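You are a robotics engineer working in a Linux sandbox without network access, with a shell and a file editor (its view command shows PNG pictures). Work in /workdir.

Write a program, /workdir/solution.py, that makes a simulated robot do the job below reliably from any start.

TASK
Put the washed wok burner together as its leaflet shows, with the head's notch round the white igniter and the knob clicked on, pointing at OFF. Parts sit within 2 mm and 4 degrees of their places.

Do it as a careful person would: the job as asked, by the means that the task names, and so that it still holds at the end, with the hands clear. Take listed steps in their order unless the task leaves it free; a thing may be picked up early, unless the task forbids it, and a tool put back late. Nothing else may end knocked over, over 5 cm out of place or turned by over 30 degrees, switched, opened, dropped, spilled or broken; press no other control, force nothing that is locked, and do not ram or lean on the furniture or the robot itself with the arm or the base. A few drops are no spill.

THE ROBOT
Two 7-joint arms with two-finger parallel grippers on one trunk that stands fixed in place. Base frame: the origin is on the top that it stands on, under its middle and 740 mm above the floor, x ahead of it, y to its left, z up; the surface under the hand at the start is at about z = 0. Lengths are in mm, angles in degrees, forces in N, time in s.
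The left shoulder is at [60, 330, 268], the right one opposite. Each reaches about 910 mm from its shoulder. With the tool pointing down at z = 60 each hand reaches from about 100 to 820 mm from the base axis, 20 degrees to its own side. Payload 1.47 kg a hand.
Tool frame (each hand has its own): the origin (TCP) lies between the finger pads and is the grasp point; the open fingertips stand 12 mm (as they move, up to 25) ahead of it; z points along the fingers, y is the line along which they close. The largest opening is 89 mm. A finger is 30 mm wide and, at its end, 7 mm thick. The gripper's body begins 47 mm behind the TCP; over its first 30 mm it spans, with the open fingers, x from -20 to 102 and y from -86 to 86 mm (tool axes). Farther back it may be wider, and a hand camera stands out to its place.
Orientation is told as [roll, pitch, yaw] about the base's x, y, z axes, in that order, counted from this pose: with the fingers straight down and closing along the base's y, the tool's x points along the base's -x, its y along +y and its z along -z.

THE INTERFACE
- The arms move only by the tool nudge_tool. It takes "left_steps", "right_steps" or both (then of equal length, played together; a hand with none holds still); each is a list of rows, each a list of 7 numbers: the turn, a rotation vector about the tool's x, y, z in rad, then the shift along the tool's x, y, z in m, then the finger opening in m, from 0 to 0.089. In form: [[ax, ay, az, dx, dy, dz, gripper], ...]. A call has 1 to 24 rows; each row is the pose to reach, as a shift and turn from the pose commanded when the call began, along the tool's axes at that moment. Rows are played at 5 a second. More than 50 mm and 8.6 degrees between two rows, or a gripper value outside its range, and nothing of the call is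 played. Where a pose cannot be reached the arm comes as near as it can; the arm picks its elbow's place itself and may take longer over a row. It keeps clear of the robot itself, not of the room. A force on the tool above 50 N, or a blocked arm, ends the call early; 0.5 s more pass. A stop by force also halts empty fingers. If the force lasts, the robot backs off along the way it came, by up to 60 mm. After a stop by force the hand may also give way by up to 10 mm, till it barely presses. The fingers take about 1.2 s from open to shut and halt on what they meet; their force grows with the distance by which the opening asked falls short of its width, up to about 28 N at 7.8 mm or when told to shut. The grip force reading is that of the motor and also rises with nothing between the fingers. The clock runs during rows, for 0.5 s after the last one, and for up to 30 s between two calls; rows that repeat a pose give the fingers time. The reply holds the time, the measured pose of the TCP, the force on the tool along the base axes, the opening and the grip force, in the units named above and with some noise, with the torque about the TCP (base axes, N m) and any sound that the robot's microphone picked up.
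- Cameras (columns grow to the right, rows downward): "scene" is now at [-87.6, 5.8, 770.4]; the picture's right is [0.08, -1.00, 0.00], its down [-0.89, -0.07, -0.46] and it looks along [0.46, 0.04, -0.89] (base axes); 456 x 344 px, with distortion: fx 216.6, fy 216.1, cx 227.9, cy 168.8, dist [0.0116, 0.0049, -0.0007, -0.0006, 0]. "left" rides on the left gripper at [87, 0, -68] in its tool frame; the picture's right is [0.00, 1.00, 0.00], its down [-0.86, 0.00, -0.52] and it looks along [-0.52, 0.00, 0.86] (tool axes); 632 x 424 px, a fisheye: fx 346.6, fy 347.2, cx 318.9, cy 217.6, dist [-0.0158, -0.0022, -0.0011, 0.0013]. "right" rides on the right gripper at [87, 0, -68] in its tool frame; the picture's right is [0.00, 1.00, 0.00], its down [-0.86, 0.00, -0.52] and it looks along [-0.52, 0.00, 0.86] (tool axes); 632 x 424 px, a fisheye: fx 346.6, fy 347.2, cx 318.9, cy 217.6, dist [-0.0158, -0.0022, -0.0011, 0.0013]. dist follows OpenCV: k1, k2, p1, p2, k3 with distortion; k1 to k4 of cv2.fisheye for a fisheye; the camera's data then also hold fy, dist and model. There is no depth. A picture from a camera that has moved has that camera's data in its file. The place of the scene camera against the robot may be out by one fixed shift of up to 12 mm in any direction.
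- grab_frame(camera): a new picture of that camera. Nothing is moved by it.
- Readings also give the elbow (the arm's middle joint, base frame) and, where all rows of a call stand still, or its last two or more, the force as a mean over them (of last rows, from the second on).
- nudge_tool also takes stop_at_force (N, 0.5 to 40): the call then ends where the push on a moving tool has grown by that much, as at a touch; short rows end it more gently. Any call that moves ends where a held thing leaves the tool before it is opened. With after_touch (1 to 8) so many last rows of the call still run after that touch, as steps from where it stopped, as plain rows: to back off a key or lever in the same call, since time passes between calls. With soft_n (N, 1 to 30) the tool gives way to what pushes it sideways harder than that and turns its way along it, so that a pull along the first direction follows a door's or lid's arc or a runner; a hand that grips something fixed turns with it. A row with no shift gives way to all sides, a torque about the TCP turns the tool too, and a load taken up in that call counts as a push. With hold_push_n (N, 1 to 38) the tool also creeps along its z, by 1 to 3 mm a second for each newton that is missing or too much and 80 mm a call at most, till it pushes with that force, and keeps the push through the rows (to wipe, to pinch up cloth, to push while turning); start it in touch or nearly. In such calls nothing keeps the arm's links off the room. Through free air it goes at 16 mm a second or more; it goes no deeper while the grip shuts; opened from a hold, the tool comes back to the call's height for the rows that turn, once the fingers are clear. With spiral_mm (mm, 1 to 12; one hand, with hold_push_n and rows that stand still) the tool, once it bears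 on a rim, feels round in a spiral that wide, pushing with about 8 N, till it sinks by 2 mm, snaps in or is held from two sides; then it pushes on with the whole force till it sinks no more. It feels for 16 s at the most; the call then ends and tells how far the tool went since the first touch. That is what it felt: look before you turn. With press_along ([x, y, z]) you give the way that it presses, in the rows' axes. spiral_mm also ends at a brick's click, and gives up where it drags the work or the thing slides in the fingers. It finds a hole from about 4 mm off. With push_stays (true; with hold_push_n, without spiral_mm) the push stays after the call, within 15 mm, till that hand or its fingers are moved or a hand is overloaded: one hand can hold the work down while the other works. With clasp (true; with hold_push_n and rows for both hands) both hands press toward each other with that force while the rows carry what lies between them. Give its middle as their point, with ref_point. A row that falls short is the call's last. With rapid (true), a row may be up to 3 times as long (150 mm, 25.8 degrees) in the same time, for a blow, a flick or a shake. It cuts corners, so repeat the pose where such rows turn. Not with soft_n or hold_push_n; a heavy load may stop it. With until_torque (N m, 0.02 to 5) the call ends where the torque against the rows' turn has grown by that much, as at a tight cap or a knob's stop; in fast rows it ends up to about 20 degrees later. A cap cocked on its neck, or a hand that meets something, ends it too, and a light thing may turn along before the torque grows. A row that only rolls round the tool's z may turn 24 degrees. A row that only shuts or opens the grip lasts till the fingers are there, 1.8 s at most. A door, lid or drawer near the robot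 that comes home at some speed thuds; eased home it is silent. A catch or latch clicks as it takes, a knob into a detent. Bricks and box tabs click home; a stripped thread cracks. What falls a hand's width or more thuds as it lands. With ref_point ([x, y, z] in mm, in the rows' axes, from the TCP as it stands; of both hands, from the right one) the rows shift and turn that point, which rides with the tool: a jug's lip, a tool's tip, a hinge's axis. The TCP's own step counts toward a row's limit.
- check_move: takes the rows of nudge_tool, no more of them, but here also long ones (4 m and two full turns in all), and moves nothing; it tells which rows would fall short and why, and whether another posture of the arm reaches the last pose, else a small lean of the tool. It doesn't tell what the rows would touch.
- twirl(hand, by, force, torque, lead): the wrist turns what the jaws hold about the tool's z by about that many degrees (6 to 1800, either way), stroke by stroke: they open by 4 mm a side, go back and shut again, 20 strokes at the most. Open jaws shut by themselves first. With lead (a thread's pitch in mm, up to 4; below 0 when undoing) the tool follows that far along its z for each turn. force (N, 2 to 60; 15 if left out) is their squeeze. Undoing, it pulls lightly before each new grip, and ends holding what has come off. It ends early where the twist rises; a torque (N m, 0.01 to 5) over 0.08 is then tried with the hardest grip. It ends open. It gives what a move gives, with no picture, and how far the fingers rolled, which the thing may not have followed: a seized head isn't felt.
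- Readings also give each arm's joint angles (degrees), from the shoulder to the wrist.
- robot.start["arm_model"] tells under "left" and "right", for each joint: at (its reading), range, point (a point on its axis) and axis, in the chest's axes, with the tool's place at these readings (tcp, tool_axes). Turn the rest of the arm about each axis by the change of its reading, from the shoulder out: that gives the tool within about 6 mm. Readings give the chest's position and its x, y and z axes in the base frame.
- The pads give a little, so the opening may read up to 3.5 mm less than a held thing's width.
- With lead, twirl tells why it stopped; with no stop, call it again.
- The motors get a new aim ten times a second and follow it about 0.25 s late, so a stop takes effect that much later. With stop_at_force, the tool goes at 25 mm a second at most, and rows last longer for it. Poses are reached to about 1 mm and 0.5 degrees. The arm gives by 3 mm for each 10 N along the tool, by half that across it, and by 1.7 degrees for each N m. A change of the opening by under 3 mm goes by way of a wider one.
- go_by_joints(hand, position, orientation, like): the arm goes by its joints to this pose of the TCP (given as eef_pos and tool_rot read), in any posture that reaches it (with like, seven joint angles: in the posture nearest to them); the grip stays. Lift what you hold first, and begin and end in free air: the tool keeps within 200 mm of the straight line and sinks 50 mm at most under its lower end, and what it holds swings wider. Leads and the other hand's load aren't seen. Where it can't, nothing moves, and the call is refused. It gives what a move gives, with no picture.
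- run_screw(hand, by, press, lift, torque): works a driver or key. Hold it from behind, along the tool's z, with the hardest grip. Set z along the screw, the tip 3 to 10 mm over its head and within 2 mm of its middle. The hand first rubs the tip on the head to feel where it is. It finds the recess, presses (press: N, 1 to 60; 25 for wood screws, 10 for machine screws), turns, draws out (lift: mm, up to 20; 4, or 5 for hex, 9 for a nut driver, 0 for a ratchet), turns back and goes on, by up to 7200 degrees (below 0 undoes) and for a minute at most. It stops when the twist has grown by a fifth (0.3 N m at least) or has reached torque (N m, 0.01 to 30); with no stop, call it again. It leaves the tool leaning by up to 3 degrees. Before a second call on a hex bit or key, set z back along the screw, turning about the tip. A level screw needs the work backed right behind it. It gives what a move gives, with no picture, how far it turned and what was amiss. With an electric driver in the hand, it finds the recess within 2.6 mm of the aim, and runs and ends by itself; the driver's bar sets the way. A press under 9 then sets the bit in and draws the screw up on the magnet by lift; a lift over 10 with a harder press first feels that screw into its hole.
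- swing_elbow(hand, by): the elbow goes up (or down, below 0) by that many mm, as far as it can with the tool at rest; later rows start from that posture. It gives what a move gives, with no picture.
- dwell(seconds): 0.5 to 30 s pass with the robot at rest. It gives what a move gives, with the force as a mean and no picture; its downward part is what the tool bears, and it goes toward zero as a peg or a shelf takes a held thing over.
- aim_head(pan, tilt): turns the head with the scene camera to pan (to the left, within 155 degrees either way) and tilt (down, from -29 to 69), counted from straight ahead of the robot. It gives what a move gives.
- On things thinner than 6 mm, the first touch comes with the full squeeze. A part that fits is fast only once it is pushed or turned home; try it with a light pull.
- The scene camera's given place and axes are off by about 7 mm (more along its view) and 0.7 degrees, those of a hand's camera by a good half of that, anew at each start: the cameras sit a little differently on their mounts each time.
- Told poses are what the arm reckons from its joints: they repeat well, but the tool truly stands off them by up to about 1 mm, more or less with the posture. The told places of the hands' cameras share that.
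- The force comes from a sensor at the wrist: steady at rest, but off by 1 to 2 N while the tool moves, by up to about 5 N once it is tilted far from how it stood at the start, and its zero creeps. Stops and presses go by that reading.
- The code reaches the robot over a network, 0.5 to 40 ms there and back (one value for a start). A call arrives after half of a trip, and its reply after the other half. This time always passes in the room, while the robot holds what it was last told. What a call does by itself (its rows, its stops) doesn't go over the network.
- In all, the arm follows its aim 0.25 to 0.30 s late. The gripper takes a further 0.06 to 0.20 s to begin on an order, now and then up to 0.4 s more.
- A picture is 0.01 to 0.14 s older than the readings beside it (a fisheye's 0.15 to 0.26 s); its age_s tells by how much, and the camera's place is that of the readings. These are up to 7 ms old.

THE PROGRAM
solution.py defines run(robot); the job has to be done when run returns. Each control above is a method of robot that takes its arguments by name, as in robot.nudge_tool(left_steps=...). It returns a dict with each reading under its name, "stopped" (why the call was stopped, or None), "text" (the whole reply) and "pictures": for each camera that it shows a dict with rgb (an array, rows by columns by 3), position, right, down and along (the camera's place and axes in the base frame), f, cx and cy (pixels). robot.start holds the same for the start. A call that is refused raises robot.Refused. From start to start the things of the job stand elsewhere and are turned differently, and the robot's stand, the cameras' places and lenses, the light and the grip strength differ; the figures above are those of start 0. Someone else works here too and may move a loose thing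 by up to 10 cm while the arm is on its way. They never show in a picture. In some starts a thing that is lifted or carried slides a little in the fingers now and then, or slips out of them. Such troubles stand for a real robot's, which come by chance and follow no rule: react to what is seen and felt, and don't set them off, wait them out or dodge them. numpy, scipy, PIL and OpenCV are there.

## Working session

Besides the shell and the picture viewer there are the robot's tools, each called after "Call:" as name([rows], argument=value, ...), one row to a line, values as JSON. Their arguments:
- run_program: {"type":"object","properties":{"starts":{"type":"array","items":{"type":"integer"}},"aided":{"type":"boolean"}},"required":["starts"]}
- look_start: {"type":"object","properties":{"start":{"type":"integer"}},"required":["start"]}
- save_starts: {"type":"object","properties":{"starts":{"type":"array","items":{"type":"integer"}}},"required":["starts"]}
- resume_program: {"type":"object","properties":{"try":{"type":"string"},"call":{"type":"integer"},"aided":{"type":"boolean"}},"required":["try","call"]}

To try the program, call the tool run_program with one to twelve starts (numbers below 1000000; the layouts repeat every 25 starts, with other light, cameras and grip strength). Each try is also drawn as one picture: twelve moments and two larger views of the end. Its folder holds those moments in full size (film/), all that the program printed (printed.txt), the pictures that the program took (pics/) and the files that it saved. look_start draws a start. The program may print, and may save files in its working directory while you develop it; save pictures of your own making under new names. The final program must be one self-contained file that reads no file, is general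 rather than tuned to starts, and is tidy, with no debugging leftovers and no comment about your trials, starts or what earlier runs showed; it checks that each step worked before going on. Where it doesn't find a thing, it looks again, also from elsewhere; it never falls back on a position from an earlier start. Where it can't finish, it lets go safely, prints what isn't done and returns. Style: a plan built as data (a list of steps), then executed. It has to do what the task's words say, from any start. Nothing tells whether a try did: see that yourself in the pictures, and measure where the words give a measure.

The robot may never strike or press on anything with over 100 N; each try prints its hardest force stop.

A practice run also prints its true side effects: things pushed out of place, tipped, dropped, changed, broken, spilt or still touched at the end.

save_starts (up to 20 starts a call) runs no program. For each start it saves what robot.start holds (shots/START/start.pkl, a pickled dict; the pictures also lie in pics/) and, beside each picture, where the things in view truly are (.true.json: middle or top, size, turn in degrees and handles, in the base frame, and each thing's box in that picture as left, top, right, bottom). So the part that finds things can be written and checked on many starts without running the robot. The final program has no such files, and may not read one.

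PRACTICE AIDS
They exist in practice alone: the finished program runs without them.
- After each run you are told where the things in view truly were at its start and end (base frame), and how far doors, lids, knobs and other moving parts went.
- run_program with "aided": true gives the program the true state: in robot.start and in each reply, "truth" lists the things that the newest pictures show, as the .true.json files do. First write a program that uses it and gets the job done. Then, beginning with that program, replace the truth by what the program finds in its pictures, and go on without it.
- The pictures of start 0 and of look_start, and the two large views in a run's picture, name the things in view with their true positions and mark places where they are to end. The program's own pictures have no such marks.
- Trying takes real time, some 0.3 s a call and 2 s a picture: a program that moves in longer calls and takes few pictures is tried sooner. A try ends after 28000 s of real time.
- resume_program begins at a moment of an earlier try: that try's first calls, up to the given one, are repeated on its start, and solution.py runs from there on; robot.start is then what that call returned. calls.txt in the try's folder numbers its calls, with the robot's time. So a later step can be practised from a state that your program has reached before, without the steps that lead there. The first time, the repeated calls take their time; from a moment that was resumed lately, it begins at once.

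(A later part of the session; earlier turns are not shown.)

Call:
run_program(starts=[0,17,2,3,4,5,7,8,9,14,15,16], aided=true)

```text
start 0: the program ran to its end; ended at 507 s after 354 calls; force stops 0; side effects: none; picture: runs/014_start0/film.png
truly, at the start (base frame, mm): wok burner body middle [331.0, 40.0, 44.0], turned -90.0 degrees; drip pan middle [442.0, -187.0, 17.0], turned -90.0 degrees; burner head middle [107.0, -115.0, 17.0], turned 74.0 degrees; large brass flame ring middle [232.0, 538.0, 12.0], turned 12.0 degrees; black ring cover middle [182.0, 285.0, 11.0], turned -1.0 degrees; small brass flame crown middle [237.0, 430.0, 17.0], turned -120.0 degrees; small black burner cap middle [470.0, 195.0, 14.0], turned 46.0 degrees; square iron grate middle [494.0, 457.0, 32.0], turned 137.0 degrees; iron wok ring middle [389.0, -439.0, 24.0], turned -31.0 degrees; gas knob middle [123.0, -220.0, 14.0], turned -26.0 degrees; wok burner leaflet middle [642.0, 40.0, 133.0], turned -90.0 degrees; grate board middle [372.0, 355.0, 5.0], turned -90.0 degrees; burner board middle [372.0, -275.0, 5.0], turned -90.0 degrees
truly, at the end (base frame, mm): wok burner body middle [331.0, 40.0, 44.0], turned -90.0 degrees; drip pan middle [350.0, 40.0, 63.0], turned -104.0 degrees; burner head middle [349.0, 40.0, 72.0], turned -91.0 degrees; large brass flame ring middle [349.0, 40.0, 84.0], turned -3.0 degrees; black ring cover middle [349.0, 40.0, 89.0], turned -46.0 degrees; small black burner cap middle [350.0, 39.0, 92.0], turned -29.0 degrees; square iron grate middle [350.0, 40.0, 83.0], turned 90.0 degrees; iron wok ring middle [350.0, 40.0, 118.0], turned -90.0 degrees; gas knob middle [226.0, -20.0, 71.0], turned -90.0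 degrees
67]   burner [0.71 0.67 0.14 0.69 0.78 0.53 0.71 0.75] [ 0.52 -0.29 -0.2   0.09  0.09 -0.02] [[0.1, -0.2], [0.4, -0.2], [-0.7, -0.2], [-0.2, -0.1], [0.7, -0.2], [0.5, -0.9], [0.7, -0.2]]
[317 p67]   check 1 0.8 [0.33 0.48 0.04 0.2 ] at [349.6  41.4 103.6] t0.0 y0.0 | ERR [-0.4  1.4  0.6] yaw 0.0 true tilt 0
done: put on the wok ring
[317 p67] == gas knob 317 456.2
[317 p67]   choose left cost 11.5 hold cost 3.0 up 0 yaw -144 tilt 17
[320 p67] REFUSED go_by_joints it found no way there; nothing moved [ 81.  21.  -2. 106.  12.  53.  87.]
[322 p67] REFUSED go_by_joints it found no way there; nothing moved [ 81.  21.  -2. 106.  12.  53.  87.]
[324 p67] REFUSED go_by_joints it found no way there; nothing moved [ 81.  21.  -2. 106.  12.  53.  87.]
[327 p68]   recognise gas knob 1 0.74 at [ 122.3 -218.     0.1] t0.1 y64.2 | ERR [-0.7  2.   0.1] yaw 0.2 true tilt 0
[327 p68]   choose left cost 8.7 hold cost 3.0 up 0 yaw -116 tilt 12
[330 p69]   recognise gas knob 2 0.74 at [ 122.7 -217.9    0.5] t0.2 y64.1 | ERR [-0.3  2.1  0.5] yaw 0.1 true tilt 0
[330 p69]   choose left cost 8.6 hold cost 3.0 up 0 yaw -116 tilt 12
[333 p69]   down [ 0.24  0.07 -0.37 -0.16  0.27 -0.02]
[334 p69]   gripped 12.0 11.9
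[338 p70]   held 0.71 change [-0.29  0.34 -0.01  0.23 -0.19  0.  ] at [ 123.  -216.3   57.9] t0.6 y64.1 | ERR [0.  1.6 0.9] yaw 0.1 true tilt 0
[342 p71]   held 0.6 change [-0.86 -0.18  0.6   0.11 -0.25  0.1 ] at [224.9 -18.9  84.3] t0.2 y0.3 | ERR [-1.2  1.   1.3] yaw 0.3 true tilt 0
[342 p71]   burner [0.68 0.28 0.21 0.19 0.67 0.   0.   0.57 0.6 ] [-0.43 -0.25  0.34  0.09  0.01 -0.04] [[-0.2, -0.3], [0.4, -0.1], [-0.6, -0.3], [-0.2, -0.1], [0.7, -0.2], [0.5, -0.9], [0.9, -0.2], [0.5, 0.1]]
[343 p71]   entry [-0.17  0.17  0.53  0.13  0.24  0.18]
[344 p71]   felt [ 0.33 10.71  0.25  0.1 ]
[345 p71] STOPPED nudge_tool stopped in row 4 (left hand): it sank and bears again, or is held from two sides; the commanded pose is now the measured one
[345 p71] EXTRA {'the left tool went since the first touch': [0.1, 0.4, -0.8], 'heard': 'snap'}
[346 p71]   click [ -2.39   0.4  -10.45] True [0.9 1.1 0.2]
[352 p72]   burner [0.78 0.58 0.04 0.27 0.76 0.   0.   0.68 0.67] [-0.56  0.03  0.04 -0.05  0.04 -0.1 ] [[-0.3, -0.2], [0.4, -0.1], [-0.5, -0.3], [-0.1, -0.2], [0.7, -0.2], [0.5, -0.9], [0.7, -0.4], [0.5, 0.1]]
[352 p72]   check 1 0.56 [0.46 0.36 0.68 0.49] at [225.9 -18.6  58. ] t0.7 y0.6 | ERR [0.  1.3 1. ] yaw 0.6 true tilt 0
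done: put on the gas knob
done: take the hands away

start 17: the program ran to its end; ended at 534 s after 369 calls; force stops 0; side effects: none; picture: runs/014_start17/film.png
truly, at the start (base frame, mm): wok burner body middle [299.0, 30.0, 44.0], turned -90.0 degrees; drip pan middle [405.0, -211.0, 17.0], turned -90.0 degrees; burner head middle [223.0, -230.0, 26.0], turned 10.0 degrees; large brass flame ring middle [329.0, 368.0, 16.0], turned 40.0 degrees; black ring cover middle [181.0, 318.0, 11.0], turned 178.0 degrees; small brass flame crown middle [203.0, 180.0, 13.0], turned -177.0 degrees; small black burner cap middle [400.0, 203.0, 14.0], turned -137.0 degrees; square iron grate middle [526.0, 457.0, 32.0], turned -101.0 degrees; iron wok ring middle [491.0, -413.0, 24.0], turned -46.0 degrees; gas knob middle [288.0, -361.0, 23.0], turned 10.0 degrees; burner board middle [334.0, -298.0, 5.0], turned -90.0 degrees; grate board middle [372.0, 355.0, 5.0], turned -90.0 degrees; wok burner leaflet middle [648.0, 57.0, 133.0], turned -90.0 degrees
truly, at the end (base frame, mm): wok burner body middle [299.0, 30.0, 44.0], turned -90.0 degrees; drip pan middle [317.0, 31.0, 63.0], turned -105.0 degrees; burner head middle [317.0, 30.0, 72.0], turned -90.0 degrees; large brass flame ring middle [318.0, 31.0, 84.0], turned 68.0 degrees; black ring cover middle [318.0, 31.0, 89.0], turned -139.0 degrees; small black burner cap middle [319.0, 31.0, 92.0], turned -158.0 degrees; square iron grate middle [317.0, 30.0, 83.0], turned 180.0 degrees; iron wok ring middle [318.0, 31.0, 118.0], turned -90.0 degrees; gas knob middle [193.0, -29.0, 71.0], turned -91.0 degrees
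17.6  32.1 103.4] t0.1 y-0.8 | ERR [0.6 1.  0.4] yaw 0.2 true tilt 0
[331 p68]   burner [0.6  0.59 0.05 0.68 0.76 0.56 0.78 0.69] [-0.36  0.01 -0.08 -0.18 -0.    0.05] [[-0.6, 0.3], [0.5, 0.3], [0.5, 0.8], [0.6, 0.6], [0.9, 0.4], [1.6, 0.4], [0.2, -0.3]]
[331 p68]   lowered drop 0 True seen [0.75 0.5  0.23 0.19] [ 0.   0.5 -2. ]
[337 p69]   burner [0.67 0.64 0.03 0.73 0.76 0.   0.77 0.77] [-0.2   0.12 -0.43 -0.08  0.01  0.06] [[-0.6, 0.2], [0.5, 0.3], [0.7, 0.8], [0.6, 0.6], [0.9, 0.4], [1.5, 0.4], [0.2, -0.1]]
[337 p69]   check 1 0.84 [1.16 0.44 0.05 0.01] at [318.2  32.2 103.4] t0.1 y-0.7 | ERR [0.2 1.2 0.4] yaw -0.7 true tilt 0
done: put on the wok ring
[337 p69] == gas knob 337 483.0
[337 p69]   choose right cost 1.3 hold cost 0.0 up 0 yaw 110 tilt 11
[341 p70]   recognise gas knob 1 0.72 at [ 289.  -359.9    9.3] t0.1 y101.9 | ERR [1.  1.1 0.3] yaw 1.9 true tilt 0
[341 p70]   choose right cost 3.2 hold cost 0.0 up 0 yaw 102 tilt 0
[344 p71]   recognise gas knob 2 0.71 at [ 289.  -359.9    9.5] t0.1 y101.5 | ERR [1.  1.1 0.5] yaw 1.5 true tilt 0
[344 p71]   choose right cost 3.1 hold cost 0.0 up 0 yaw 101 tilt 0
[347 p71]   down [ 0.06 -0.81 -0.72  0.03  0.1  -0.23]
[348 p71]   gripped 12.0 11.9
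[352 p72]   held 0.75 change [ 0.11 -1.94  0.06 -0.48  0.84 -0.27] at [ 290.3 -359.2  150.6] t0.9 y101.2 | ERR [1.2 1.  0.6] yaw -0.8 true tilt 0
[357 p73]   held 0.46 change [-0.34  2.16 -0.12 -0.29 -0.05  0.5 ] at [193.4 -25.2  83.5] t0.4 y-0.2 | ERR [0.3 1.8 0.5] yaw -0.2 true tilt 1
[357 p73]   burner [0.78 0.27 0.   0.   0.   0.   0.   0.67 0.14] [ 0.54  0.39 -0.07  0.04  0.12  0.16] [[-0.4, 0.1], [0.5, 0.3], [0.7, 0.8], [0.6, 0.6], [0.9, 0.4], [1.5, 0.4], [-0.1, -0.2], [0.8, 0.9]]
[358 p73]   entry [-0.43  0.28  0.18  0.19  0.12  0.17]
[359 p73]   felt [ 0.18 11.13  0.29  0.17]
[360 p73] STOPPED nudge_tool stopped in row 4 (right hand): it sank and bears again, or is held from two sides; the commanded pose is now the measured one
[360 p73] EXTRA {'the right tool went since the first touch': [0.2, -0.1, -0.8], 'heard': 'snap'}
[361 p73]   click [ -0.37   0.12 -11.13] True [0.  0.4 0.4]
[367 p74]   burner [0.68 0.41 0.47 0.69 0.68 0.   0.72 0.72 0.74] [ 0.24  0.03  0.53 -0.09 -0.06  0.07] [[-0.1, 0.2], [0.4, 0.1], [0.9, 0.7], [0.6, 0.6], [0.9, 0.4], [2.1, 0.5], [-0.2, -0.3], [1.2, 1.0]]
[367 p74]   check 1 0.79 [0.21 0.46 1.04 0.18] at [193.5 -27.5  57.4] t0.9 y-0.4 | ERR [0.7 1.5 0.4] yaw 0.6 true tilt 0
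done: put on the gas knob
done: take the hands away

start 2: the program ran to its end; ended at 487 s after 335 calls; force stops 0; side effects: none; picture: runs/014_start2/film.png
truly, at the start (base frame, mm): wok burner body middle [299.0, -4.0, 44.0], turned -90.0 degrees; drip pan middle [345.0, -239.0, 17.0], turned -132.0 degrees; burner head middle [146.0, -197.0, 22.0], turned 4.0 degrees; large brass flame ring middle [240.0, 332.0, 16.0], turned -2.0 degrees; black ring cover middle [152.0, 198.0, 13.0], turned 138.0 degrees; small brass flame crown middle [347.0, 160.0, 17.0], turned -54.0 degrees; small black burner cap middle [452.0, 186.0, 14.0], turned -115.0 degrees; square iron grate middle [428.0, 360.0, 32.0], turned -84.0 degrees; iron wok ring middle [395.0, -510.0, 23.0], turned -57.0 degrees; gas knob middle [203.0, -419.0, 23.0], turned 155.0 degrees; burner board middle [322.0, -325.0, 5.0], turned -90.0 degrees; wok burner leaflet middle [592.0, -10.0, 133.0], turned -90.0 degrees; grate board middle [322.0, 305.0, 5.0], turned -90.0 degrees
truly, at the end (base frame, mm): wok burner body middle [299.0, -4.0, 44.0], turned -90.0 degrees; drip pan middle [317.0, -3.0, 63.0], turned -41.0 degrees; burner head middle [316.0, -3.0, 72.0], turned -90.0 degrees; large brass flame ring middle [318.0, -4.0, 84.0], turned 12.0 degrees; black ring cover middle [318.0, -4.0, 89.0], turned -163.0 degrees; small black burner cap middle [317.0, -3.0, 92.0], turned -159.0 degrees; square iron grate middle [316.0, -4.0, 83.0], turned -90.0 degrees; iron wok ring middle [316.0, -3.0, 118.0], turned 90.0 degrees; gas knob middle [193.0, -63.0, 71.0], turned -90.0 degrees
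.9  0.3] yaw 0.4 true tilt 0
[297 p62]   burner [0.79 0.73 0.02 0.79 0.78 0.56 0.85 0.72] [ 0.14 -0.02 -0.06  0.09  0.1  -0.15] [[0.8, 0.5], [0.3, 0.4], [1.6, -0.4], [1.5, -0.3], [0.8, 0.0], [0.8, 0.3], [-0.3, -0.2]]
[297 p62]   lowered drop 0 True seen [0.1  0.4  0.28 0.35] [ 0.4  0.  -2.2]
[303 p63]   burner [0.77 0.66 0.21 0.76 0.8  0.37 0.77 0.73] [-0.   -0.01  0.02  0.08  0.11 -0.13] [[0.8, 0.5], [0.3, 0.5], [1.6, -0.4], [1.5, -0.3], [0.9, -0.1], [0.8, 0.3], [-0.2, -0.2]]
[303 p63]   check 1 0.78 [0.24 0.31 0.28 0.19] at [317.2  -3.7 103.2] t0.3 y-179.6 | ERR [ 1.2 -0.7  0.2] yaw 0.4 true tilt 0
done: put on the wok ring
[303 p63] == gas knob 303 438.5
[303 p63]   choose right cost 18.8 hold cost 13.0 up 0 yaw -162 tilt 22
[307 p64]   recognise gas knob 1 0.77 at [ 203.8 -419.5    9.4] t0.1 y-116.0 | ERR [ 0.8 -0.5  0.4] yaw -1.0 true tilt 0
[307 p64]   choose right cost 10.0 hold cost 7.0 up 0 yaw 154 tilt 12
[310 p65]   recognise gas knob 2 0.77 at [ 203.6 -419.7    9.3] t0.5 y-115.9 | ERR [ 0.7 -0.6  0.3] yaw -0.9 true tilt 0
[310 p65]   choose right cost 9.8 hold cost 7.0 up 0 yaw 154 tilt 12
[313 p65]   down [-0.16 -0.05  0.11  0.03 -0.2   0.01]
[314 p65]   gripped 34.9 35.6
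[318 p66]   held 0.6 change [-0.23  0.17 -0.17  0.8   0.15  0.63] at [ 205.5 -420.3  150.7] t0.8 y-115.3 | ERR [ 0.4 -0.1  0.7] yaw -0.3 true tilt 0
[323 p67]   held 0.72 change [ 0.69 -1.44 -0.3   0.28 -0.02  0.37] at [194.4 -64.8  83.8] t0.4 y0.2 | ERR [ 0.5 -0.9 -0.2] yaw 0.2 true tilt 1
[323 p67]   burner [0.71 0.47 0.1  0.56 0.31 0.   0.52 0.58 0.66] [-0.28  0.25  0.39  0.15  0.07 -0.06] [[1.0, -0.1], [0.3, 0.5], [1.6, -0.4], [1.3, -0.2], [0.9, -0.1], [0.8, 0.2], [-0.3, 0.2], [0.3, -0.0]]
[324 p67]   entry [ 0.43  0.48 -0.49  0.06  0.11  0.17]
[325 p67]   felt [ 0.49 10.18  0.11  0.18]
[326 p67] STOPPED nudge_tool stopped in row 4 (right hand): it sank and bears again, or is held from two sides; the commanded pose is now the measured one
[326 p67] EXTRA {'the right tool went since the first touch': [0.2, -0.4, -0.8], 'heard': 'snap'}
[327 p67]   click [-2.31  0.52 -9.91] True [ 0.5 -0.4  0.4]
[333 p68]   burner [0.69 0.69 0.   0.73 0.77 0.63 0.86 0.78 0.72] [-0.16  0.39  0.44  0.15  0.16 -0.14] [[0.9, -0.1], [0.3, 0.5], [1.6, -0.5], [1.5, -0.4], [1.0, -0.1], [0.9, 0.2], [-0.2, 0.3], [0.3, 0.0]]
[333 p68]   check 1 0.65 [ 1.18 -0.1   1.43  0.21] at [194.5 -63.6  57.3] t1.4 y0.1 | ERR [ 1.2 -0.7  0.3] yaw 0.1 true tilt 0
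done: put on the gas knob
done: take the hands away

start 3: the program ran to its end; ended at 561 s after 383 calls; force stops 0; side effects: none; picture: runs/014_start3/film.png
truly, at the start (base frame, mm): wok burner body middle [294.0, 33.0, 44.0], turned -86.0 degrees; drip pan middle [376.0, -213.0, 17.0], turned -85.0 degrees; burner head middle [190.0, -186.0, 26.0], turned -94.0 degrees; large brass flame ring middle [198.0, 530.0, 12.0], turned 58.0 degrees; black ring cover middle [216.0, 305.0, 14.0], turned -34.0 degrees; small brass flame crown middle [247.0, 200.0, 17.0], turned 10.0 degrees; small black burner cap middle [339.0, 220.0, 14.0], turned -159.0 degrees; square iron grate middle [479.0, 421.0, 32.0], turned -100.0 degrees; iron wok ring middle [412.0, -424.0, 24.0], turned 117.0 degrees; gas knob middle [255.0, -362.0, 23.0], turned 11.0 degrees; grate board middle [351.0, 341.0, 5.0], turned -89.0 degrees; wok burner leaflet middle [641.0, -1.0, 133.0], turned -88.0 degrees; burner board middle [314.0, -307.0, 5.0], turned -85.0 degrees
truly, at the end (base frame, mm): wok burner body middle [294.0, 33.0, 44.0], turned -86.0 degrees; drip pan middle [311.0, 34.0, 63.0], turned -97.0 degrees; burner head middle [311.0, 34.0, 72.0], turned -87.0 degrees; large brass flame ring middle [312.0, 34.0, 84.0], turned 28.0 degrees; black ring cover middle [311.0, 34.0, 89.0], turned 14.0 degrees; small brass flame crown middle [312.0, 34.0, 85.0], turned -33.0 degrees; small black burner cap middle [311.0, 33.0, 92.0], turned 174.0 degrees; square iron grate middle [312.0, 33.0, 83.0], turned -177.0 degrees; iron wok ring middle [312.0, 34.0, 118.0], turned 93.0 degrees; gas knob middle [192.0, -33.0, 71.0], turned -85.0 degrees
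-0.5 true tilt 0
[345 p73]   burner [0.75 0.59 0.34 0.67 0.74 0.54 0.73 0.65] [-1.09 -0.25 -0.18  0.18  0.03 -0.11] [[0.1, -0.4], [0.2, -0.3], [0.1, -0.6], [-0.0, 0.3], [0.5, -0.0], [-0.1, -0.7], [0.0, -0.6]]
[345 p73]   lowered drop 0 True seen [ 0.32 -0.13  0.42  0.25] [ 0.1 -0.2 -2.2]
[351 p74]   burner [0.82 0.61 0.31 0.65 0.74 0.58 0.66 0.65] [-0.99 -0.65 -0.24  0.09  0.08 -0.09] [[-0.0, -0.3], [0.2, -0.3], [0.1, -0.6], [-0.1, 0.2], [0.5, -0.2], [-0.2, -0.8], [0.1, -0.5]]
[351 p74]   check 1 0.79 [ 0.3  -0.03  0.26  0.08] at [312.1  33.4 102.9] t0.3 y2.8 | ERR [ 0.1 -0.6 -0.1] yaw -0.2 true tilt 0
done: put on the wok ring
[351 p74] == gas knob 351 504.3
[351 p74]   choose left cost 8.9 hold cost 0.0 up 0 yaw 82 tilt 12
[355 p75]   recognise gas knob 1 0.7 at [ 255.  -363.3    9.4] t0.3 y99.0 | ERR [-0.1 -1.3  0.4] yaw -2.0 true tilt 0
[355 p75]   choose right cost 7.5 hold cost 3.0 up 0 yaw 99 tilt 12
[358 p76]   recognise gas knob 2 0.71 at [ 254.9 -362.9    9.3] t0.6 y100.7 | ERR [-0.  -0.9  0.3] yaw -0.3 true tilt 0
[358 p76]   choose right cost 6.4 hold cost 3.0 up 0 yaw 101 tilt 12
[361 p76]   down [-0.44 -0.4   0.09 -0.23  0.21 -0.04]
[362 p76]   gripped 12.0 11.9
[366 p77]   held 0.76 change [ 0.36 -0.81 -0.92 -0.08  0.89 -0.86] at [ 255.8 -364.1  149.3] t0.2 y99.8 | ERR [-0.2 -0.  -0.7] yaw -1.2 true tilt 0
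[371 p78]   held 0.3 change [ 0.18  0.19 -0.42  0.33  0.49 -0.92] at [192.4 -32.2  83.5] t0.8 y1.8 | ERR [-0.5 -0.4  0.5] yaw -2.2 true tilt 3
[371 p78]   burner [0.69 0.42 0.24 0.33 0.   0.   0.   0.65 0.58] [ 1.67 -0.19 -0.59  0.08 -0.1   0.07] [[0.1, -0.6], [0.2, -0.3], [0.1, -0.6], [-0.1, 0.2], [0.5, -0.2], [-0.2, -0.8], [-0.2, -1.0], [0.5, -0.0]]
[372 p78]   entry [-0.89  0.33 -0.02  0.04  0.11  0.1 ]
[373 p78]   felt [ 0.61 13.02  0.11  0.11]
[374 p78] STOPPED nudge_tool stopped in row 4 (right hand): it sank and bears again, or is held from two sides; the commanded pose is now the measured one
[374 p78] EXTRA {'the right tool went since the first touch': [-1.3, -0.5, -12.6], 'heard': 'snap'}
[375 p78]   click [ -3.6    0.24 -12.54] True [ 1.8 -0.3  1. ]
[381 p79]   burner [0.68 0.45 0.6  0.43 0.58 0.   0.64 0.71 0.7 ] [ 1.46 -0.43 -0.46  0.05 -0.21 -0.07] [[0.0, -0.7], [-0.2, -0.5], [0.2, -0.4], [-0.1, 0.2], [0.5, -0.2], [0.1, -0.8], [-0.4, -1.1], [1.0, 0.0]]
[381 p79]   check 1 0.71 [0.52 0.51 0.8  0.93] at [191.6 -33.5  57.9] t0.8 y3.8 | ERR [-0.6 -0.5  0.9] yaw -1.2 true tilt 0
done: put on the gas knob
done: take the hands away

start 4: the program ran to its end; ended at 499 s after 345 calls; force stops 0; side effects: none; picture: runs/014_start4/film.png
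truly, at the start (base frame, mm): wok burner body middle [302.0, 184.0, 44.0], turned -87.0 degrees; drip pan middle [408.0, -60.0, 17.0], turned -84.0 degrees; burner head middle [262.0, -128.0, 26.0], turned -171.0 degrees; large brass flame ring middle [239.0, 640.0, 16.0], turned -45.0 degrees; black ring cover middle [203.0, 486.0, 14.0], turned 135.0 degrees; small brass flame crown middle [257.0, 369.0, 17.0], turned -138.0 degrees; small black burner cap middle [451.0, 344.0, 14.0], turned -101.0 degrees; square iron grate middle [506.0, 537.0, 32.0], turned 151.0 degrees; iron wok ring middle [513.0, -284.0, 21.0], turned -96.0 degrees; gas knob middle [204.0, -256.0, 23.0], turned 93.0 degrees; burner board middle [348.0, -155.0, 5.0], turned -84.0 degrees; wok burner leaflet middle [643.0, 197.0, 133.0], turned -89.0 degrees
truly, at the end (base frame, mm): wok burner body middle [302.0, 184.0, 44.0], turned -87.0 degrees; drip pan middle [319.0, 185.0, 63.0], turned -111.0 degrees; burner head middle [319.0, 184.0, 72.0], turned -88.0 degrees; large brass flame ring middle [319.0, 184.0, 84.0], turned -133.0 degrees; black ring cover middle [319.0, 184.0, 89.0], turned 18.0 degrees; small black burner cap middle [319.0, 184.0, 92.0], turned -127.0 degrees; square iron grate middle [319.0, 185.0, 83.0], turned -177.0 degrees; iron wok ring middle [319.0, 185.0, 118.0], turned -87.0 degrees; gas knob middle [200.0, 118.0, 71.0], turned -86.0 degrees
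[302 p65]   entry [ 0.42  0.12  0.3   0.1  -0.13  0.09]
[303 p65]   felt [ 0.84 -0.2   0.23  0.09]
[305 p66]   held 0.82 change [-0.05 -0.32 -0.02 -0.12 -0.06 -0.02] at [318.6 185.4 103.1] t0.0 y3.1 | ERR [-0.4 -0.6  0.1] yaw 0.1 true tilt 0
[305 p66]   burner [0.69 0.6  0.3  0.68 0.79 0.67 0.81 0.6 ] [-0.08  0.27  0.21  0.14 -0.   -0.11] [[-0.1, 0.1], [0.6, -0.3], [-0.6, -1.1], [-0.7, -0.6], [0.4, -0.3], [-0.0, -1.0], [-0.3, 0.4]]
[305 p66]   lowered drop 0 False seen [0.53 0.08 0.23 0.01] [0.6 0.4 1.7]
[311 p67]   burner [0.74 0.69 0.26 0.76 0.8  0.56 0.76 0.64] [ 0.01  0.25  0.18  0.07  0.01 -0.1 ] [[-0.1, 0.2], [0.5, -0.3], [-0.6, -1.0], [-0.7, -0.7], [0.5, -0.3], [-0.0, -1.0], [-0.3, 0.4]]
[311 p67]   check 1 0.81 [0.21 0.09 0.06 0.08] at [318.4 184.9 102.9] t0.1 y3.3 | ERR [-0.6 -0.1 -0.1] yaw 0.3 true tilt 0
done: put on the wok ring
[311 p67] == gas knob 311 441.0
[311 p67]   choose left cost 7.2 hold cost 3.0 up 0 yaw -174 tilt 13
[317 p68]   recognise gas knob 1 0.78 at [ 203.5 -256.4    9. ] t0.7 y-176.9 | ERR [-0.4 -0.5 -0. ] yaw 0.1 true tilt 0
[317 p68]   choose left cost 2.5 hold cost 0.0 up 0 yaw -177 tilt 1
[321 p69]   recognise gas knob 2 0.76 at [ 203.8 -256.3    9.1] t0.4 y-176.6 | ERR [-0.1 -0.3  0.1] yaw 0.4 true tilt 0
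[321 p69]   choose left cost 2.4 hold cost 0.0 up 0 yaw -177 tilt 0
[324 p69]   down [ 0.08  0.38 -0.21  0.17 -0.13  0.03]
[325 p69]   gripped 12.1 11.9
[329 p70]   held 0.82 change [ 0.2   0.87 -0.81  0.05  0.33 -0.54] at [ 203.6 -256.5  149.2] t0.1 y-177.1 | ERR [-0.4 -0.5 -0.8] yaw -0.1 true tilt 0
[334 p71]   held 0.7 change [-1.86 -0.7  -0.39  0.29  0.65  0.04] at [197.4 116.6  83.1] t0.5 y3.4 | ERR [-0.5 -0.5  0.1] yaw -0.6 true tilt 1
[334 p71]   burner [0.8  0.52 0.   0.   0.   0.   0.   0.58 0.52] [-0.05 -0.08 -0.14 -0.04  0.05 -0.03] [[-0.0, 0.2], [0.5, -0.3], [-0.6, -1.0], [-0.7, -0.7], [0.5, -0.3], [-0.0, -1.0], [-0.4, -0.0], [-0.1, 0.1]]
[335 p71]   entry [-0.51  0.21  0.16 -0.    0.21 -0.15]
[336 p71] EXTRA {'heard': 'snap'}
[336 p71]   felt [ 0.45 -0.04  0.62  0.14]
[337 p71]   click [-0.79 -0.21  0.07] True [ 0.8 -0.2  0.2]
[343 p72]   burner [0.68 0.53 0.26 0.68 0.75 0.   0.83 0.7  0.81] [-0.66 -0.08  0.34  0.    0.15 -0.11] [[0.1, 0.1], [0.4, -0.5], [-0.5, -1.1], [-1.0, -0.9], [0.5, -0.3], [0.2, -0.9], [-0.6, -0.0], [0.0, 0.2]]
[343 p72]   check 1 0.78 [0.45 0.31 0.4  0.14] at [199.  117.5  57.3] t0.4 y3.5 | ERR [-0.9 -0.6  0.3] yaw -0.5 true tilt 0
done: put on the gas knob
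done: take the hands away

start 5: the program crashed; ended at 419 s after 296 calls; force stops 0; side effects: none; picture: runs/014_start5/film.png
truly, at the start (base frame, mm): wok burner body middle [345.0, 92.0, 44.0], turned -91.0 degrees; drip pan middle [442.0, -137.0, 17.0], turned -90.0 degrees; burner head middle [196.0, -122.0, 22.0], turned -110.0 degrees; large brass flame ring middle [262.0, 559.0, 16.0], turned -54.0 degrees; black ring cover middle [204.0, 299.0, 13.0], turned 82.0 degrees; small brass flame crown middle [250.0, 423.0, 17.0], turned -176.0 degrees; small black burner cap middle [348.0, 274.0, 14.0], turned 66.0 degrees; square iron grate middle [496.0, 484.0, 32.0], turned 107.0 degrees; iron wok ring middle [439.0, -407.0, 23.0], turned 147.0 degrees; gas knob middle [247.0, -247.0, 23.0], turned 175.0 degrees; grate board middle [372.0, 405.0, 5.0], turned -90.0 degrees; burner board middle [372.0, -225.0, 5.0], turned -90.0 degrees; wok burner leaflet middle [646.0, 54.0, 133.0], turned -91.0 degrees
truly, at the end (base frame, mm): wok burner body middle [345.0, 92.0, 44.0], turned -91.0 degrees; drip pan middle [362.0, 92.0, 63.0], turned -106.0 degrees; burner head middle [363.0, 92.0, 72.0], turned -90.0 degrees; large brass flame ring middle [364.0, 92.0, 84.0], turned -161.0 degrees; black ring cover middle [364.0, 92.0, 89.0], turned 155.0 degrees; small brass flame crown middle [364.0, 92.0, 85.0], turned 17.0 degrees; small black burner cap middle [364.0, 91.0, 92.0], turned 4.0 degrees; square iron grate middle [363.0, 92.0, 83.0], turned -1.0 degrees; iron wok ring middle [363.0, 92.0, 118.0], turned 179.0 degrees; gas knob middle [247.0, -247.0, 23.0], turned 175.0 degrees; grate board middle [372.0, 405.0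, 5.0], turned -90.0 degrees; wok burner leaflet middle [646.0, 54.0, 133.0], turned -91.0 degrees; burner board middle [372.0, -225.0, 5.0], turned -90.0 degrees
[ 1.2 -0.6  0.1] yaw 0.4 true tilt 7
[273 p59]   choose right cost 1.0 hold cost 0.0 up 0 yaw -168 tilt 7
[276 p59]   down [ 0.4  -0.41 -0.48 -0.08 -0.05  0.01]
[277 p59]   gripped 6.6 6.6
[281 p60]   held 0.87 change [ 0.61 -0.9  -0.56  0.23 -0.37  0.81] at [ 440.9 -406.7  134.5] t7.6 y58.2 | ERR [ 0.9 -0.7  0.3] yaw 0.2 true tilt 8
[286 p61]   held 0.79 change [-0.26 -0.62 -0.53  0.17 -0.05  0.12] at [363.8  91.1 123.9] t0.3 y89.3 | ERR [ 1.9  0.  -0.1] yaw 0.3 true tilt 0
[286 p61]   burner [0.6  0.56 0.42 0.64 0.79 0.45 0.69 0.67] [1.01 0.2  0.1  0.03 0.16 0.2 ] [[-0.7, 0.1], [0.4, 0.4], [0.3, 0.3], [0.5, 0.2], [0.6, -0.1], [1.1, -0.6], [-0.1, 0.7]]
[287 p61]   entry [-0.38 -0.12 -0.21  0.16  0.04  0.25]
[288 p61]   felt [ 0.41 -0.35  0.07  0.25]
[290 p62]   held 0.78 change [-0.29  0.15  0.25 -0.09  0.15 -0.03] at [364.4  91.9 103. ] t0.1 y89.3 | ERR [ 1.4 -0.1  0. ] yaw 0.3 true tilt 0
[290 p62]   burner [0.52 0.56 0.2  0.64 0.79 0.61 0.81 0.71] [ 1.03  0.14 -0.07  0.03  0.19  0.13] [[-0.6, 0.1], [0.3, 0.2], [0.3, -0.1], [0.6, 0.2], [0.7, -0.1], [1.1, -0.6], [-0.1, 0.7]]
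[290 p62]   lowered drop 0 True seen [0.58 0.15 0.12 0.27] [-0.3 -0.3 -1.8]
[296 p63]   burner [0.65 0.6  0.27 0.64 0.79 0.55 0.69 0.72] [0.97 0.37 0.09 0.08 0.17 0.02] [[-0.6, 0.1], [0.2, 0.1], [0.3, 0.2], [0.6, 0.2], [0.7, -0.2], [1.2, -0.6], [-0.1, 0.8]]
[296 p63]   check 1 0.77 [0.5  0.06 0.09 0.23] at [363.2  92.  103. ] t0.1 y89.3 | ERR [ 0.2  0.  -0. ] yaw 0.3 true tilt 0
done: put on the wok ring
[296 p63] == gas knob 296 418.5
Traceback (most recent call last):
  File "solution.py", line 1546, in run
    action(job, *arguments)
    ~~~~~~^^^^^^^^^^^^^^^^^
  File "solution.py", line 1511, in fit_part
    hand = self.pick(fitting, shunned)
  File "solution.py", line 1359, in pick
    hand, hold, tool = self.approach(fitting, shunned)
                       ~~~~~~~~~~~~~^^^^^^^^^^^^^^^^^^
  File "solution.py", line 1332, in approach
    view = view or self.search(part, known.frame[:3, 3] if known else None)
                   ~~~~~~~~~~~^^^^^^^^^^^^^^^^^^^^^^^^^^^^^^^^^^^^^^^^^^^^^
  File "solution.py", line 1220, in search
    stops = [((*near[:2], 20), None, 15, 330)] * (near is not None)
                ~~~~^^^^
TypeError: 'NoneType' object is not subscriptable

start 7: the program ran to its end; ended at 595 s after 408 calls; force stops 0; side effects: none; picture: runs/014_start7/film.png
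truly, at the start (base frame, mm): wok burner body middle [277.0, -61.0, 44.0], turned -91.0 degrees; drip pan middle [419.0, -317.0, 17.0], turned -99.0 degrees; burner head middle [226.0, -304.0, 26.0], turned 76.0 degrees; large brass flame ring middle [204.0, 387.0, 15.0], turned -31.0 degrees; black ring cover middle [178.0, 249.0, 12.0], turned 178.0 degrees; small brass flame crown middle [165.0, 93.0, 8.0], turned -172.0 degrees; small black burner cap middle [485.0, 185.0, 14.0], turned 130.0 degrees; square iron grate middle [452.0, 406.0, 32.0], turned 165.0 degrees; iron wok ring middle [477.0, -528.0, 24.0], turned 51.0 degrees; gas knob middle [281.0, -512.0, 23.0], turned 98.0 degrees; wok burner leaflet middle [642.0, -4.0, 133.0], turned -88.0 degrees; burner board middle [335.0, -393.0, 5.0], turned -99.0 degrees; grate board middle [356.0, 250.0, 5.0], turned -89.0 degrees
truly, at the end (base frame, mm): wok burner body middle [277.0, -61.0, 44.0], turned -91.0 degrees; drip pan middle [295.0, -61.0, 63.0], turned -116.0 degrees; burner head middle [294.0, -60.0, 72.0], turned -90.0 degrees; large brass flame ring middle [295.0, -61.0, 84.0], turned -31.0 degrees; black ring cover middle [296.0, -61.0, 89.0], turned -124.0 degrees; small brass flame crown middle [295.0, -61.0, 85.0], turned -52.0 degrees; small black burner cap middle [295.0, -62.0, 92.0], turned 175.0 degrees; square iron grate middle [295.0, -61.0, 83.0], turned 89.0 degrees; iron wok ring middle [295.0, -61.0, 118.0], turned 89.0 degrees; gas knob middle [171.0, -120.0, 71.0], turned -90.0 degrees
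0.7], [0.4, -0.5]]
[367 p73]   entry [-0.24  0.19  0.2  -0.06 -0.01  0.19]
[368 p73]   felt [0.46 0.14 0.06 0.19]
[370 p74]   held 0.8 change [-0.09 -0.29  0.27  0.02  0.02  0.01] at [296.2 -61.1 103.5] t0.1 y89.2 | ERR [ 0.2 -0.1  0.5] yaw 0.2 true tilt 0
[370 p74]   burner [0.65 0.56 0.02 0.7  0.79 0.54 0.8  0.7 ] [ 0.21 -0.18  0.03  0.05  0.09 -0.06] [[-0.0, 0.1], [0.2, 0.6], [0.4, 0.4], [1.1, -0.3], [0.5, -0.0], [0.1, -0.7], [0.5, -0.5]]
[370 p74]   lowered drop 0 True seen [0.91 0.52 0.06 0.17] [-0.3 -0.3 -2.2]
[376 p75]   burner [0.71 0.63 0.   0.73 0.82 0.52 0.76 0.77] [ 0.25 -0.02 -0.24  0.08  0.1  -0.02] [[0.0, 0.2], [0.2, 0.6], [0.3, 0.4], [1.1, -0.4], [0.6, -0.0], [0.1, -0.8], [0.5, -0.5]]
[376 p75]   check 1 0.8 [0.67 0.53 0.01 0.1 ] at [295.6 -60.7 103.5] t0.1 y89.2 | ERR [0.6 0.3 0.5] yaw 0.2 true tilt 0
done: put on the wok ring
[376 p75] == gas knob 376 546.3
[376 p75]   choose right cost 1.6 hold cost 0.0 up 0 yaw -172 tilt 0
[381 p76]   recognise gas knob 1 0.74 at [ 282.4 -512.9    9.6] t0.2 y-172.2 | ERR [ 1.5 -0.9  0.6] yaw -0.2 true tilt 0
[381 p76]   choose right cost 1.5 hold cost 0.0 up 0 yaw -172 tilt 0
[384 p77]   recognise gas knob 2 0.74 at [ 282.5 -513.     9.7] t0.2 y-172.3 | ERR [ 1.5 -1.   0.7] yaw -0.3 true tilt 0
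[384 p77]   choose right cost 1.5 hold cost 0.0 up 0 yaw -172 tilt 0
[387 p77]   down [-0.   -0.23 -1.22 -0.05 -0.19  0.03]
[388 p77]   gripped 11.9 11.9
[392 p78]   held 0.82 change [-0.36  0.8  -0.48 -0.14  0.24 -0.88] at [ 282.7 -513.4  149.8] t0.0 y-173.1 | ERR [ 1.7 -1.4  0.8] yaw -0.1 true tilt 0
[397 p79]   held 0.54 change [ 0.85 -1.67  0.   -0.23  0.04  0.06] at [ 171.9 -121.2   83.4] t0.2 y-0.6 | ERR [ 0.9 -0.3  0.4] yaw -0.6 true tilt 0
[397 p79]   burner [0.78 0.28 0.   0.   0.   0.   0.   0.7  0.36] [ 0.48  0.69 -0.24  0.04  0.09  0.12] [[0.0, 0.2], [0.2, 0.6], [0.3, 0.4], [1.1, -0.4], [0.6, -0.0], [0.1, -0.8], [0.3, -0.6], [0.8, 0.3]]
[398 p79]   entry [-0.11  0.09 -0.11  0.03 -0.21  0.11]
[399 p79] EXTRA {'heard': 'snap'}
[399 p79]   felt [0.15 0.51 0.25 0.12]
[400 p79]   click [ 0.19  0.07 -0.51] True [-0.8 -0.7 -0.1]
[406 p80]   burner [0.64 0.46 0.36 0.59 0.61 0.   0.7  0.64 0.77] [-0.17 -0.05  0.59 -0.17 -0.01 -0.04] [[0.3, 0.0], [-0.0, 0.4], [0.3, 0.4], [1.4, -0.5], [0.6, -0.0], [0.6, -0.7], [0.0, -0.5], [1.1, 0.4]]
[406 p80]   check 1 0.78 [0.23 0.82 0.39 0.24] at [ 170.9 -119.5   57.9] t0.5 y-0.3 | ERR [-0.2  0.5  0.9] yaw -0.3 true tilt 0
done: put on the gas knob
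done: take the hands away

start 8: the program ran to its end; ended at 560 s after 390 calls; force stops 0; side effects: none; picture: runs/014_start8/film.png
truly, at the start (base frame, mm): wok burner body middle [304.0, 31.0, 44.0], turned -92.0 degrees; drip pan middle [442.0, -187.0, 17.0], turned -90.0 degrees; burner head middle [196.0, -182.0, 22.0], turned -149.0 degrees; large brass flame ring middle [218.0, 475.0, 16.0], turned 150.0 degrees; black ring cover middle [213.0, 239.0, 14.0], turned -19.0 degrees; small brass flame crown middle [334.0, 295.0, 17.0], turned -146.0 degrees; small black burner cap middle [397.0, 228.0, 14.0], turned 42.0 degrees; square iron grate middle [449.0, 473.0, 32.0], turned 45.0 degrees; iron wok ring middle [493.0, -370.0, 24.0], turned 130.0 degrees; gas knob middle [312.0, -375.0, 23.0], turned -156.0 degrees; burner board middle [372.0, -275.0, 5.0], turned -90.0 degrees; grate board middle [350.0, 362.0, 5.0], turned -89.0 degrees; wok burner leaflet middle [651.0, 26.0, 133.0], turned -90.0 degrees
truly, at the end (base frame, mm): wok burner body middle [304.0, 31.0, 44.0], turned -92.0 degrees; drip pan middle [322.0, 30.0, 63.0], turned -121.0 degrees; burner head middle [322.0, 30.0, 72.0], turned -93.0 degrees; large brass flame ring middle [322.0, 30.0, 84.0], turned -1.0 degrees; black ring cover middle [322.0, 31.0, 89.0], turned -22.0 degrees; small black burner cap middle [324.0, 30.0, 92.0], turned 10.0 degrees; square iron grate middle [323.0, 30.0, 83.0], turned -92.0 degrees; iron wok ring middle [322.0, 31.0, 118.0], turned 88.0 degrees; gas knob middle [197.0, -25.0, 71.0], turned -92.0 degrees
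[0.6, -0.0]]
[351 p77]   entry [-0.24  0.07  0.25 -0.03 -0.22  0.39]
[352 p77]   felt [ 0.7  -0.21  0.04  0.2 ]
[354 p78]   held 0.83 change [-0.56 -0.12  0.22 -0.21 -0.11 -0.  ] at [323.7  29.1 103.9] t0.2 y-1.3 | ERR [ 1.7 -0.9  0.9] yaw 0.7 true tilt 0
[354 p78]   burner [0.55 0.52 0.36 0.66 0.7  0.63 0.8  0.68] [ 0.49 -0.15  0.57  0.12  0.07 -0.07] [[0.5, -0.1], [0.1, -0.0], [0.1, -1.0], [-0.1, 0.4], [1.0, 0.2], [1.5, -0.3], [0.5, 0.0]]
[354 p78]   lowered drop 0 True seen [0.41 0.24 0.14 0.13] [-0.2 -1.1 -2.4]
[360 p79]   burner [0.68 0.58 0.33 0.72 0.75 0.42 0.78 0.7 ] [ 0.61 -0.04  0.69  0.13  0.14 -0.08] [[0.4, -0.2], [0.0, -0.0], [0.1, -1.1], [-0.1, 0.4], [0.9, 0.0], [1.5, -0.3], [0.6, -0.0]]
[360 p79]   check 1 0.81 [0.2  0.19 0.15 0.  ] at [323.2  29.8 103.3] t0.2 y-1.4 | ERR [ 1.2 -1.1  0.3] yaw 0.6 true tilt 0
done: put on the wok ring
[360 p79] == gas knob 360 513.5
[360 p79]   choose right cost 5.0 hold cost 3.0 up 0 yaw 154 tilt 11
[364 p80]   recognise gas knob 1 0.7 at [ 313.  -376.     9.7] t0.3 y-65.1 | ERR [ 1.  -1.   0.7] yaw 0.9 true tilt 0
[364 p80]   choose right cost 0.9 hold cost 0.0 up 0 yaw 115 tilt 0
[367 p81]   recognise gas knob 2 0.69 at [ 313.  -375.9    9.6] t0.2 y-65.8 | ERR [ 1.  -0.9  0.6] yaw 0.2 true tilt 0
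[367 p81]   choose right cost 0.7 hold cost 0.0 up 0 yaw 114 tilt 0
[370 p81]   down [ 0.02 -0.13 -0.48 -0.16  0.01 -0.05]
[371 p81]   gripped 11.9 11.9
[375 p82]   held 0.81 change [-0.65  0.75 -0.66 -0.1  -0.22 -0.02] at [ 312.4 -375.   149.8] t0.2 y-65.9 | ERR [ 0.4 -1.  -0.2] yaw 0.1 true tilt 0
[380 p83]   held 0.79 change [-0.07 -1.37  0.28  0.09  0.27 -0.02] at [197.9 -28.2  83.9] t0.3 y-1.6 | ERR [ 1.  -1.1 -0.1] yaw 0.4 true tilt 0
[380 p83]   burner [0.75 0.42 0.16 0.23 0.7  0.   0.6  0.59 0.43] [-0.03  0.22  0.1   0.13  0.05  0.  ] [[-0.1, -0.0], [-0.1, -0.0], [0.1, -1.1], [-0.2, 0.4], [0.9, 0.0], [1.7, -0.1], [0.9, -0.1], [-0.2, 0.4]]
[381 p83]   entry [-0.21  0.2   0.2  -0.2  -0.27 -0.13]
[382 p83] EXTRA {'heard': 'snap'}
[382 p83]   felt [ 0.22 -0.3   0.12  0.13]
[383 p83]   click [ 0.1  -0.29  0.3 ] True [ 0.  -1.4 -0.4]
[389 p84]   burner [0.78 0.64 0.18 0.34 0.71 0.   0.66 0.79 0.75] [-0.19  0.14 -0.09 -0.    0.07 -0.02] [[-0.1, 0.1], [-0.2, 0.3], [0.2, -1.0], [-0.1, 0.5], [0.9, 0.0], [1.8, -0.0], [0.9, -0.2], [-0.1, 0.4]]
[389 p84]   check 1 0.69 [0.88 0.62 0.3  0.48] at [198.7 -26.3  58.3] t0.3 y-2.2 | ERR [ 1.7 -1.3  1.3] yaw -0.2 true tilt 0
done: put on the gas knob
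done: take the hands away

start 9: the program ran to its end; ended at 501 s after 349 calls; force stops 0; side effects: none; picture: runs/014_start9/film.png
truly, at the start (base frame, mm): wok burner body middle [347.0, 133.0, 44.0], turned -89.0 degrees; drip pan middle [415.0, -98.0, 17.0], turned -90.0 degrees; burner head middle [235.0, -120.0, 26.0], turned 66.0 degrees; large brass flame ring middle [208.0, 639.0, 15.0], turned -90.0 degrees; black ring cover middle [171.0, 475.0, 11.0], turned -141.0 degrees; small brass flame crown middle [438.0, 443.0, 17.0], turned -92.0 degrees; small black burner cap middle [249.0, 331.0, 14.0], turned 89.0 degrees; square iron grate middle [376.0, 595.0, 37.0], turned 103.0 degrees; iron wok ring middle [395.0, -337.0, 24.0], turned -112.0 degrees; gas knob middle [209.0, -307.0, 23.0], turned 37.0 degrees; wok burner leaflet middle [637.0, 51.0, 133.0], turned -91.0 degrees; grate board middle [356.0, 502.0, 5.0], turned -89.0 degrees; burner board middle [345.0, -186.0, 5.0], turned -90.0 degrees
truly, at the end (base frame, mm): wok burner body middle [347.0, 134.0, 44.0], turned -89.0 degrees; drip pan middle [364.0, 135.0, 63.0], turned -104.0 degrees; burner head middle [364.0, 135.0, 72.0], turned -89.0 degrees; large brass flame ring middle [365.0, 135.0, 84.0], turned -148.0 degrees; black ring cover middle [365.0, 135.0, 89.0], turned 54.0 degrees; small brass flame crown middle [364.0, 135.0, 85.0], turned -107.0 degrees; small black burner cap middle [365.0, 135.0, 92.0], turned 60.0 degrees; square iron grate middle [364.0, 134.0, 83.0], turned 91.0 degrees; iron wok ring middle [364.0, 135.0, 118.0], turned -90.0 degrees; gas knob middle [242.0, 72.0, 71.0], turned -89.0 degrees
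, [0.3, 0.6], [0.7, 0.6], [-0.0, -0.3]]
[305 p65]   entry [ 0.05 -0.41  0.29 -0.01 -0.22  0.24]
[306 p65]   felt [0.61 0.12 0.11 0.14]
[308 p66]   held 0.73 change [-0.22  0.11 -0.19  0.25  0.05  0.01] at [362.6 134.7 103.2] t0.2 y90.4 | ERR [-1.3 -0.3  0.2] yaw 0.4 true tilt 0
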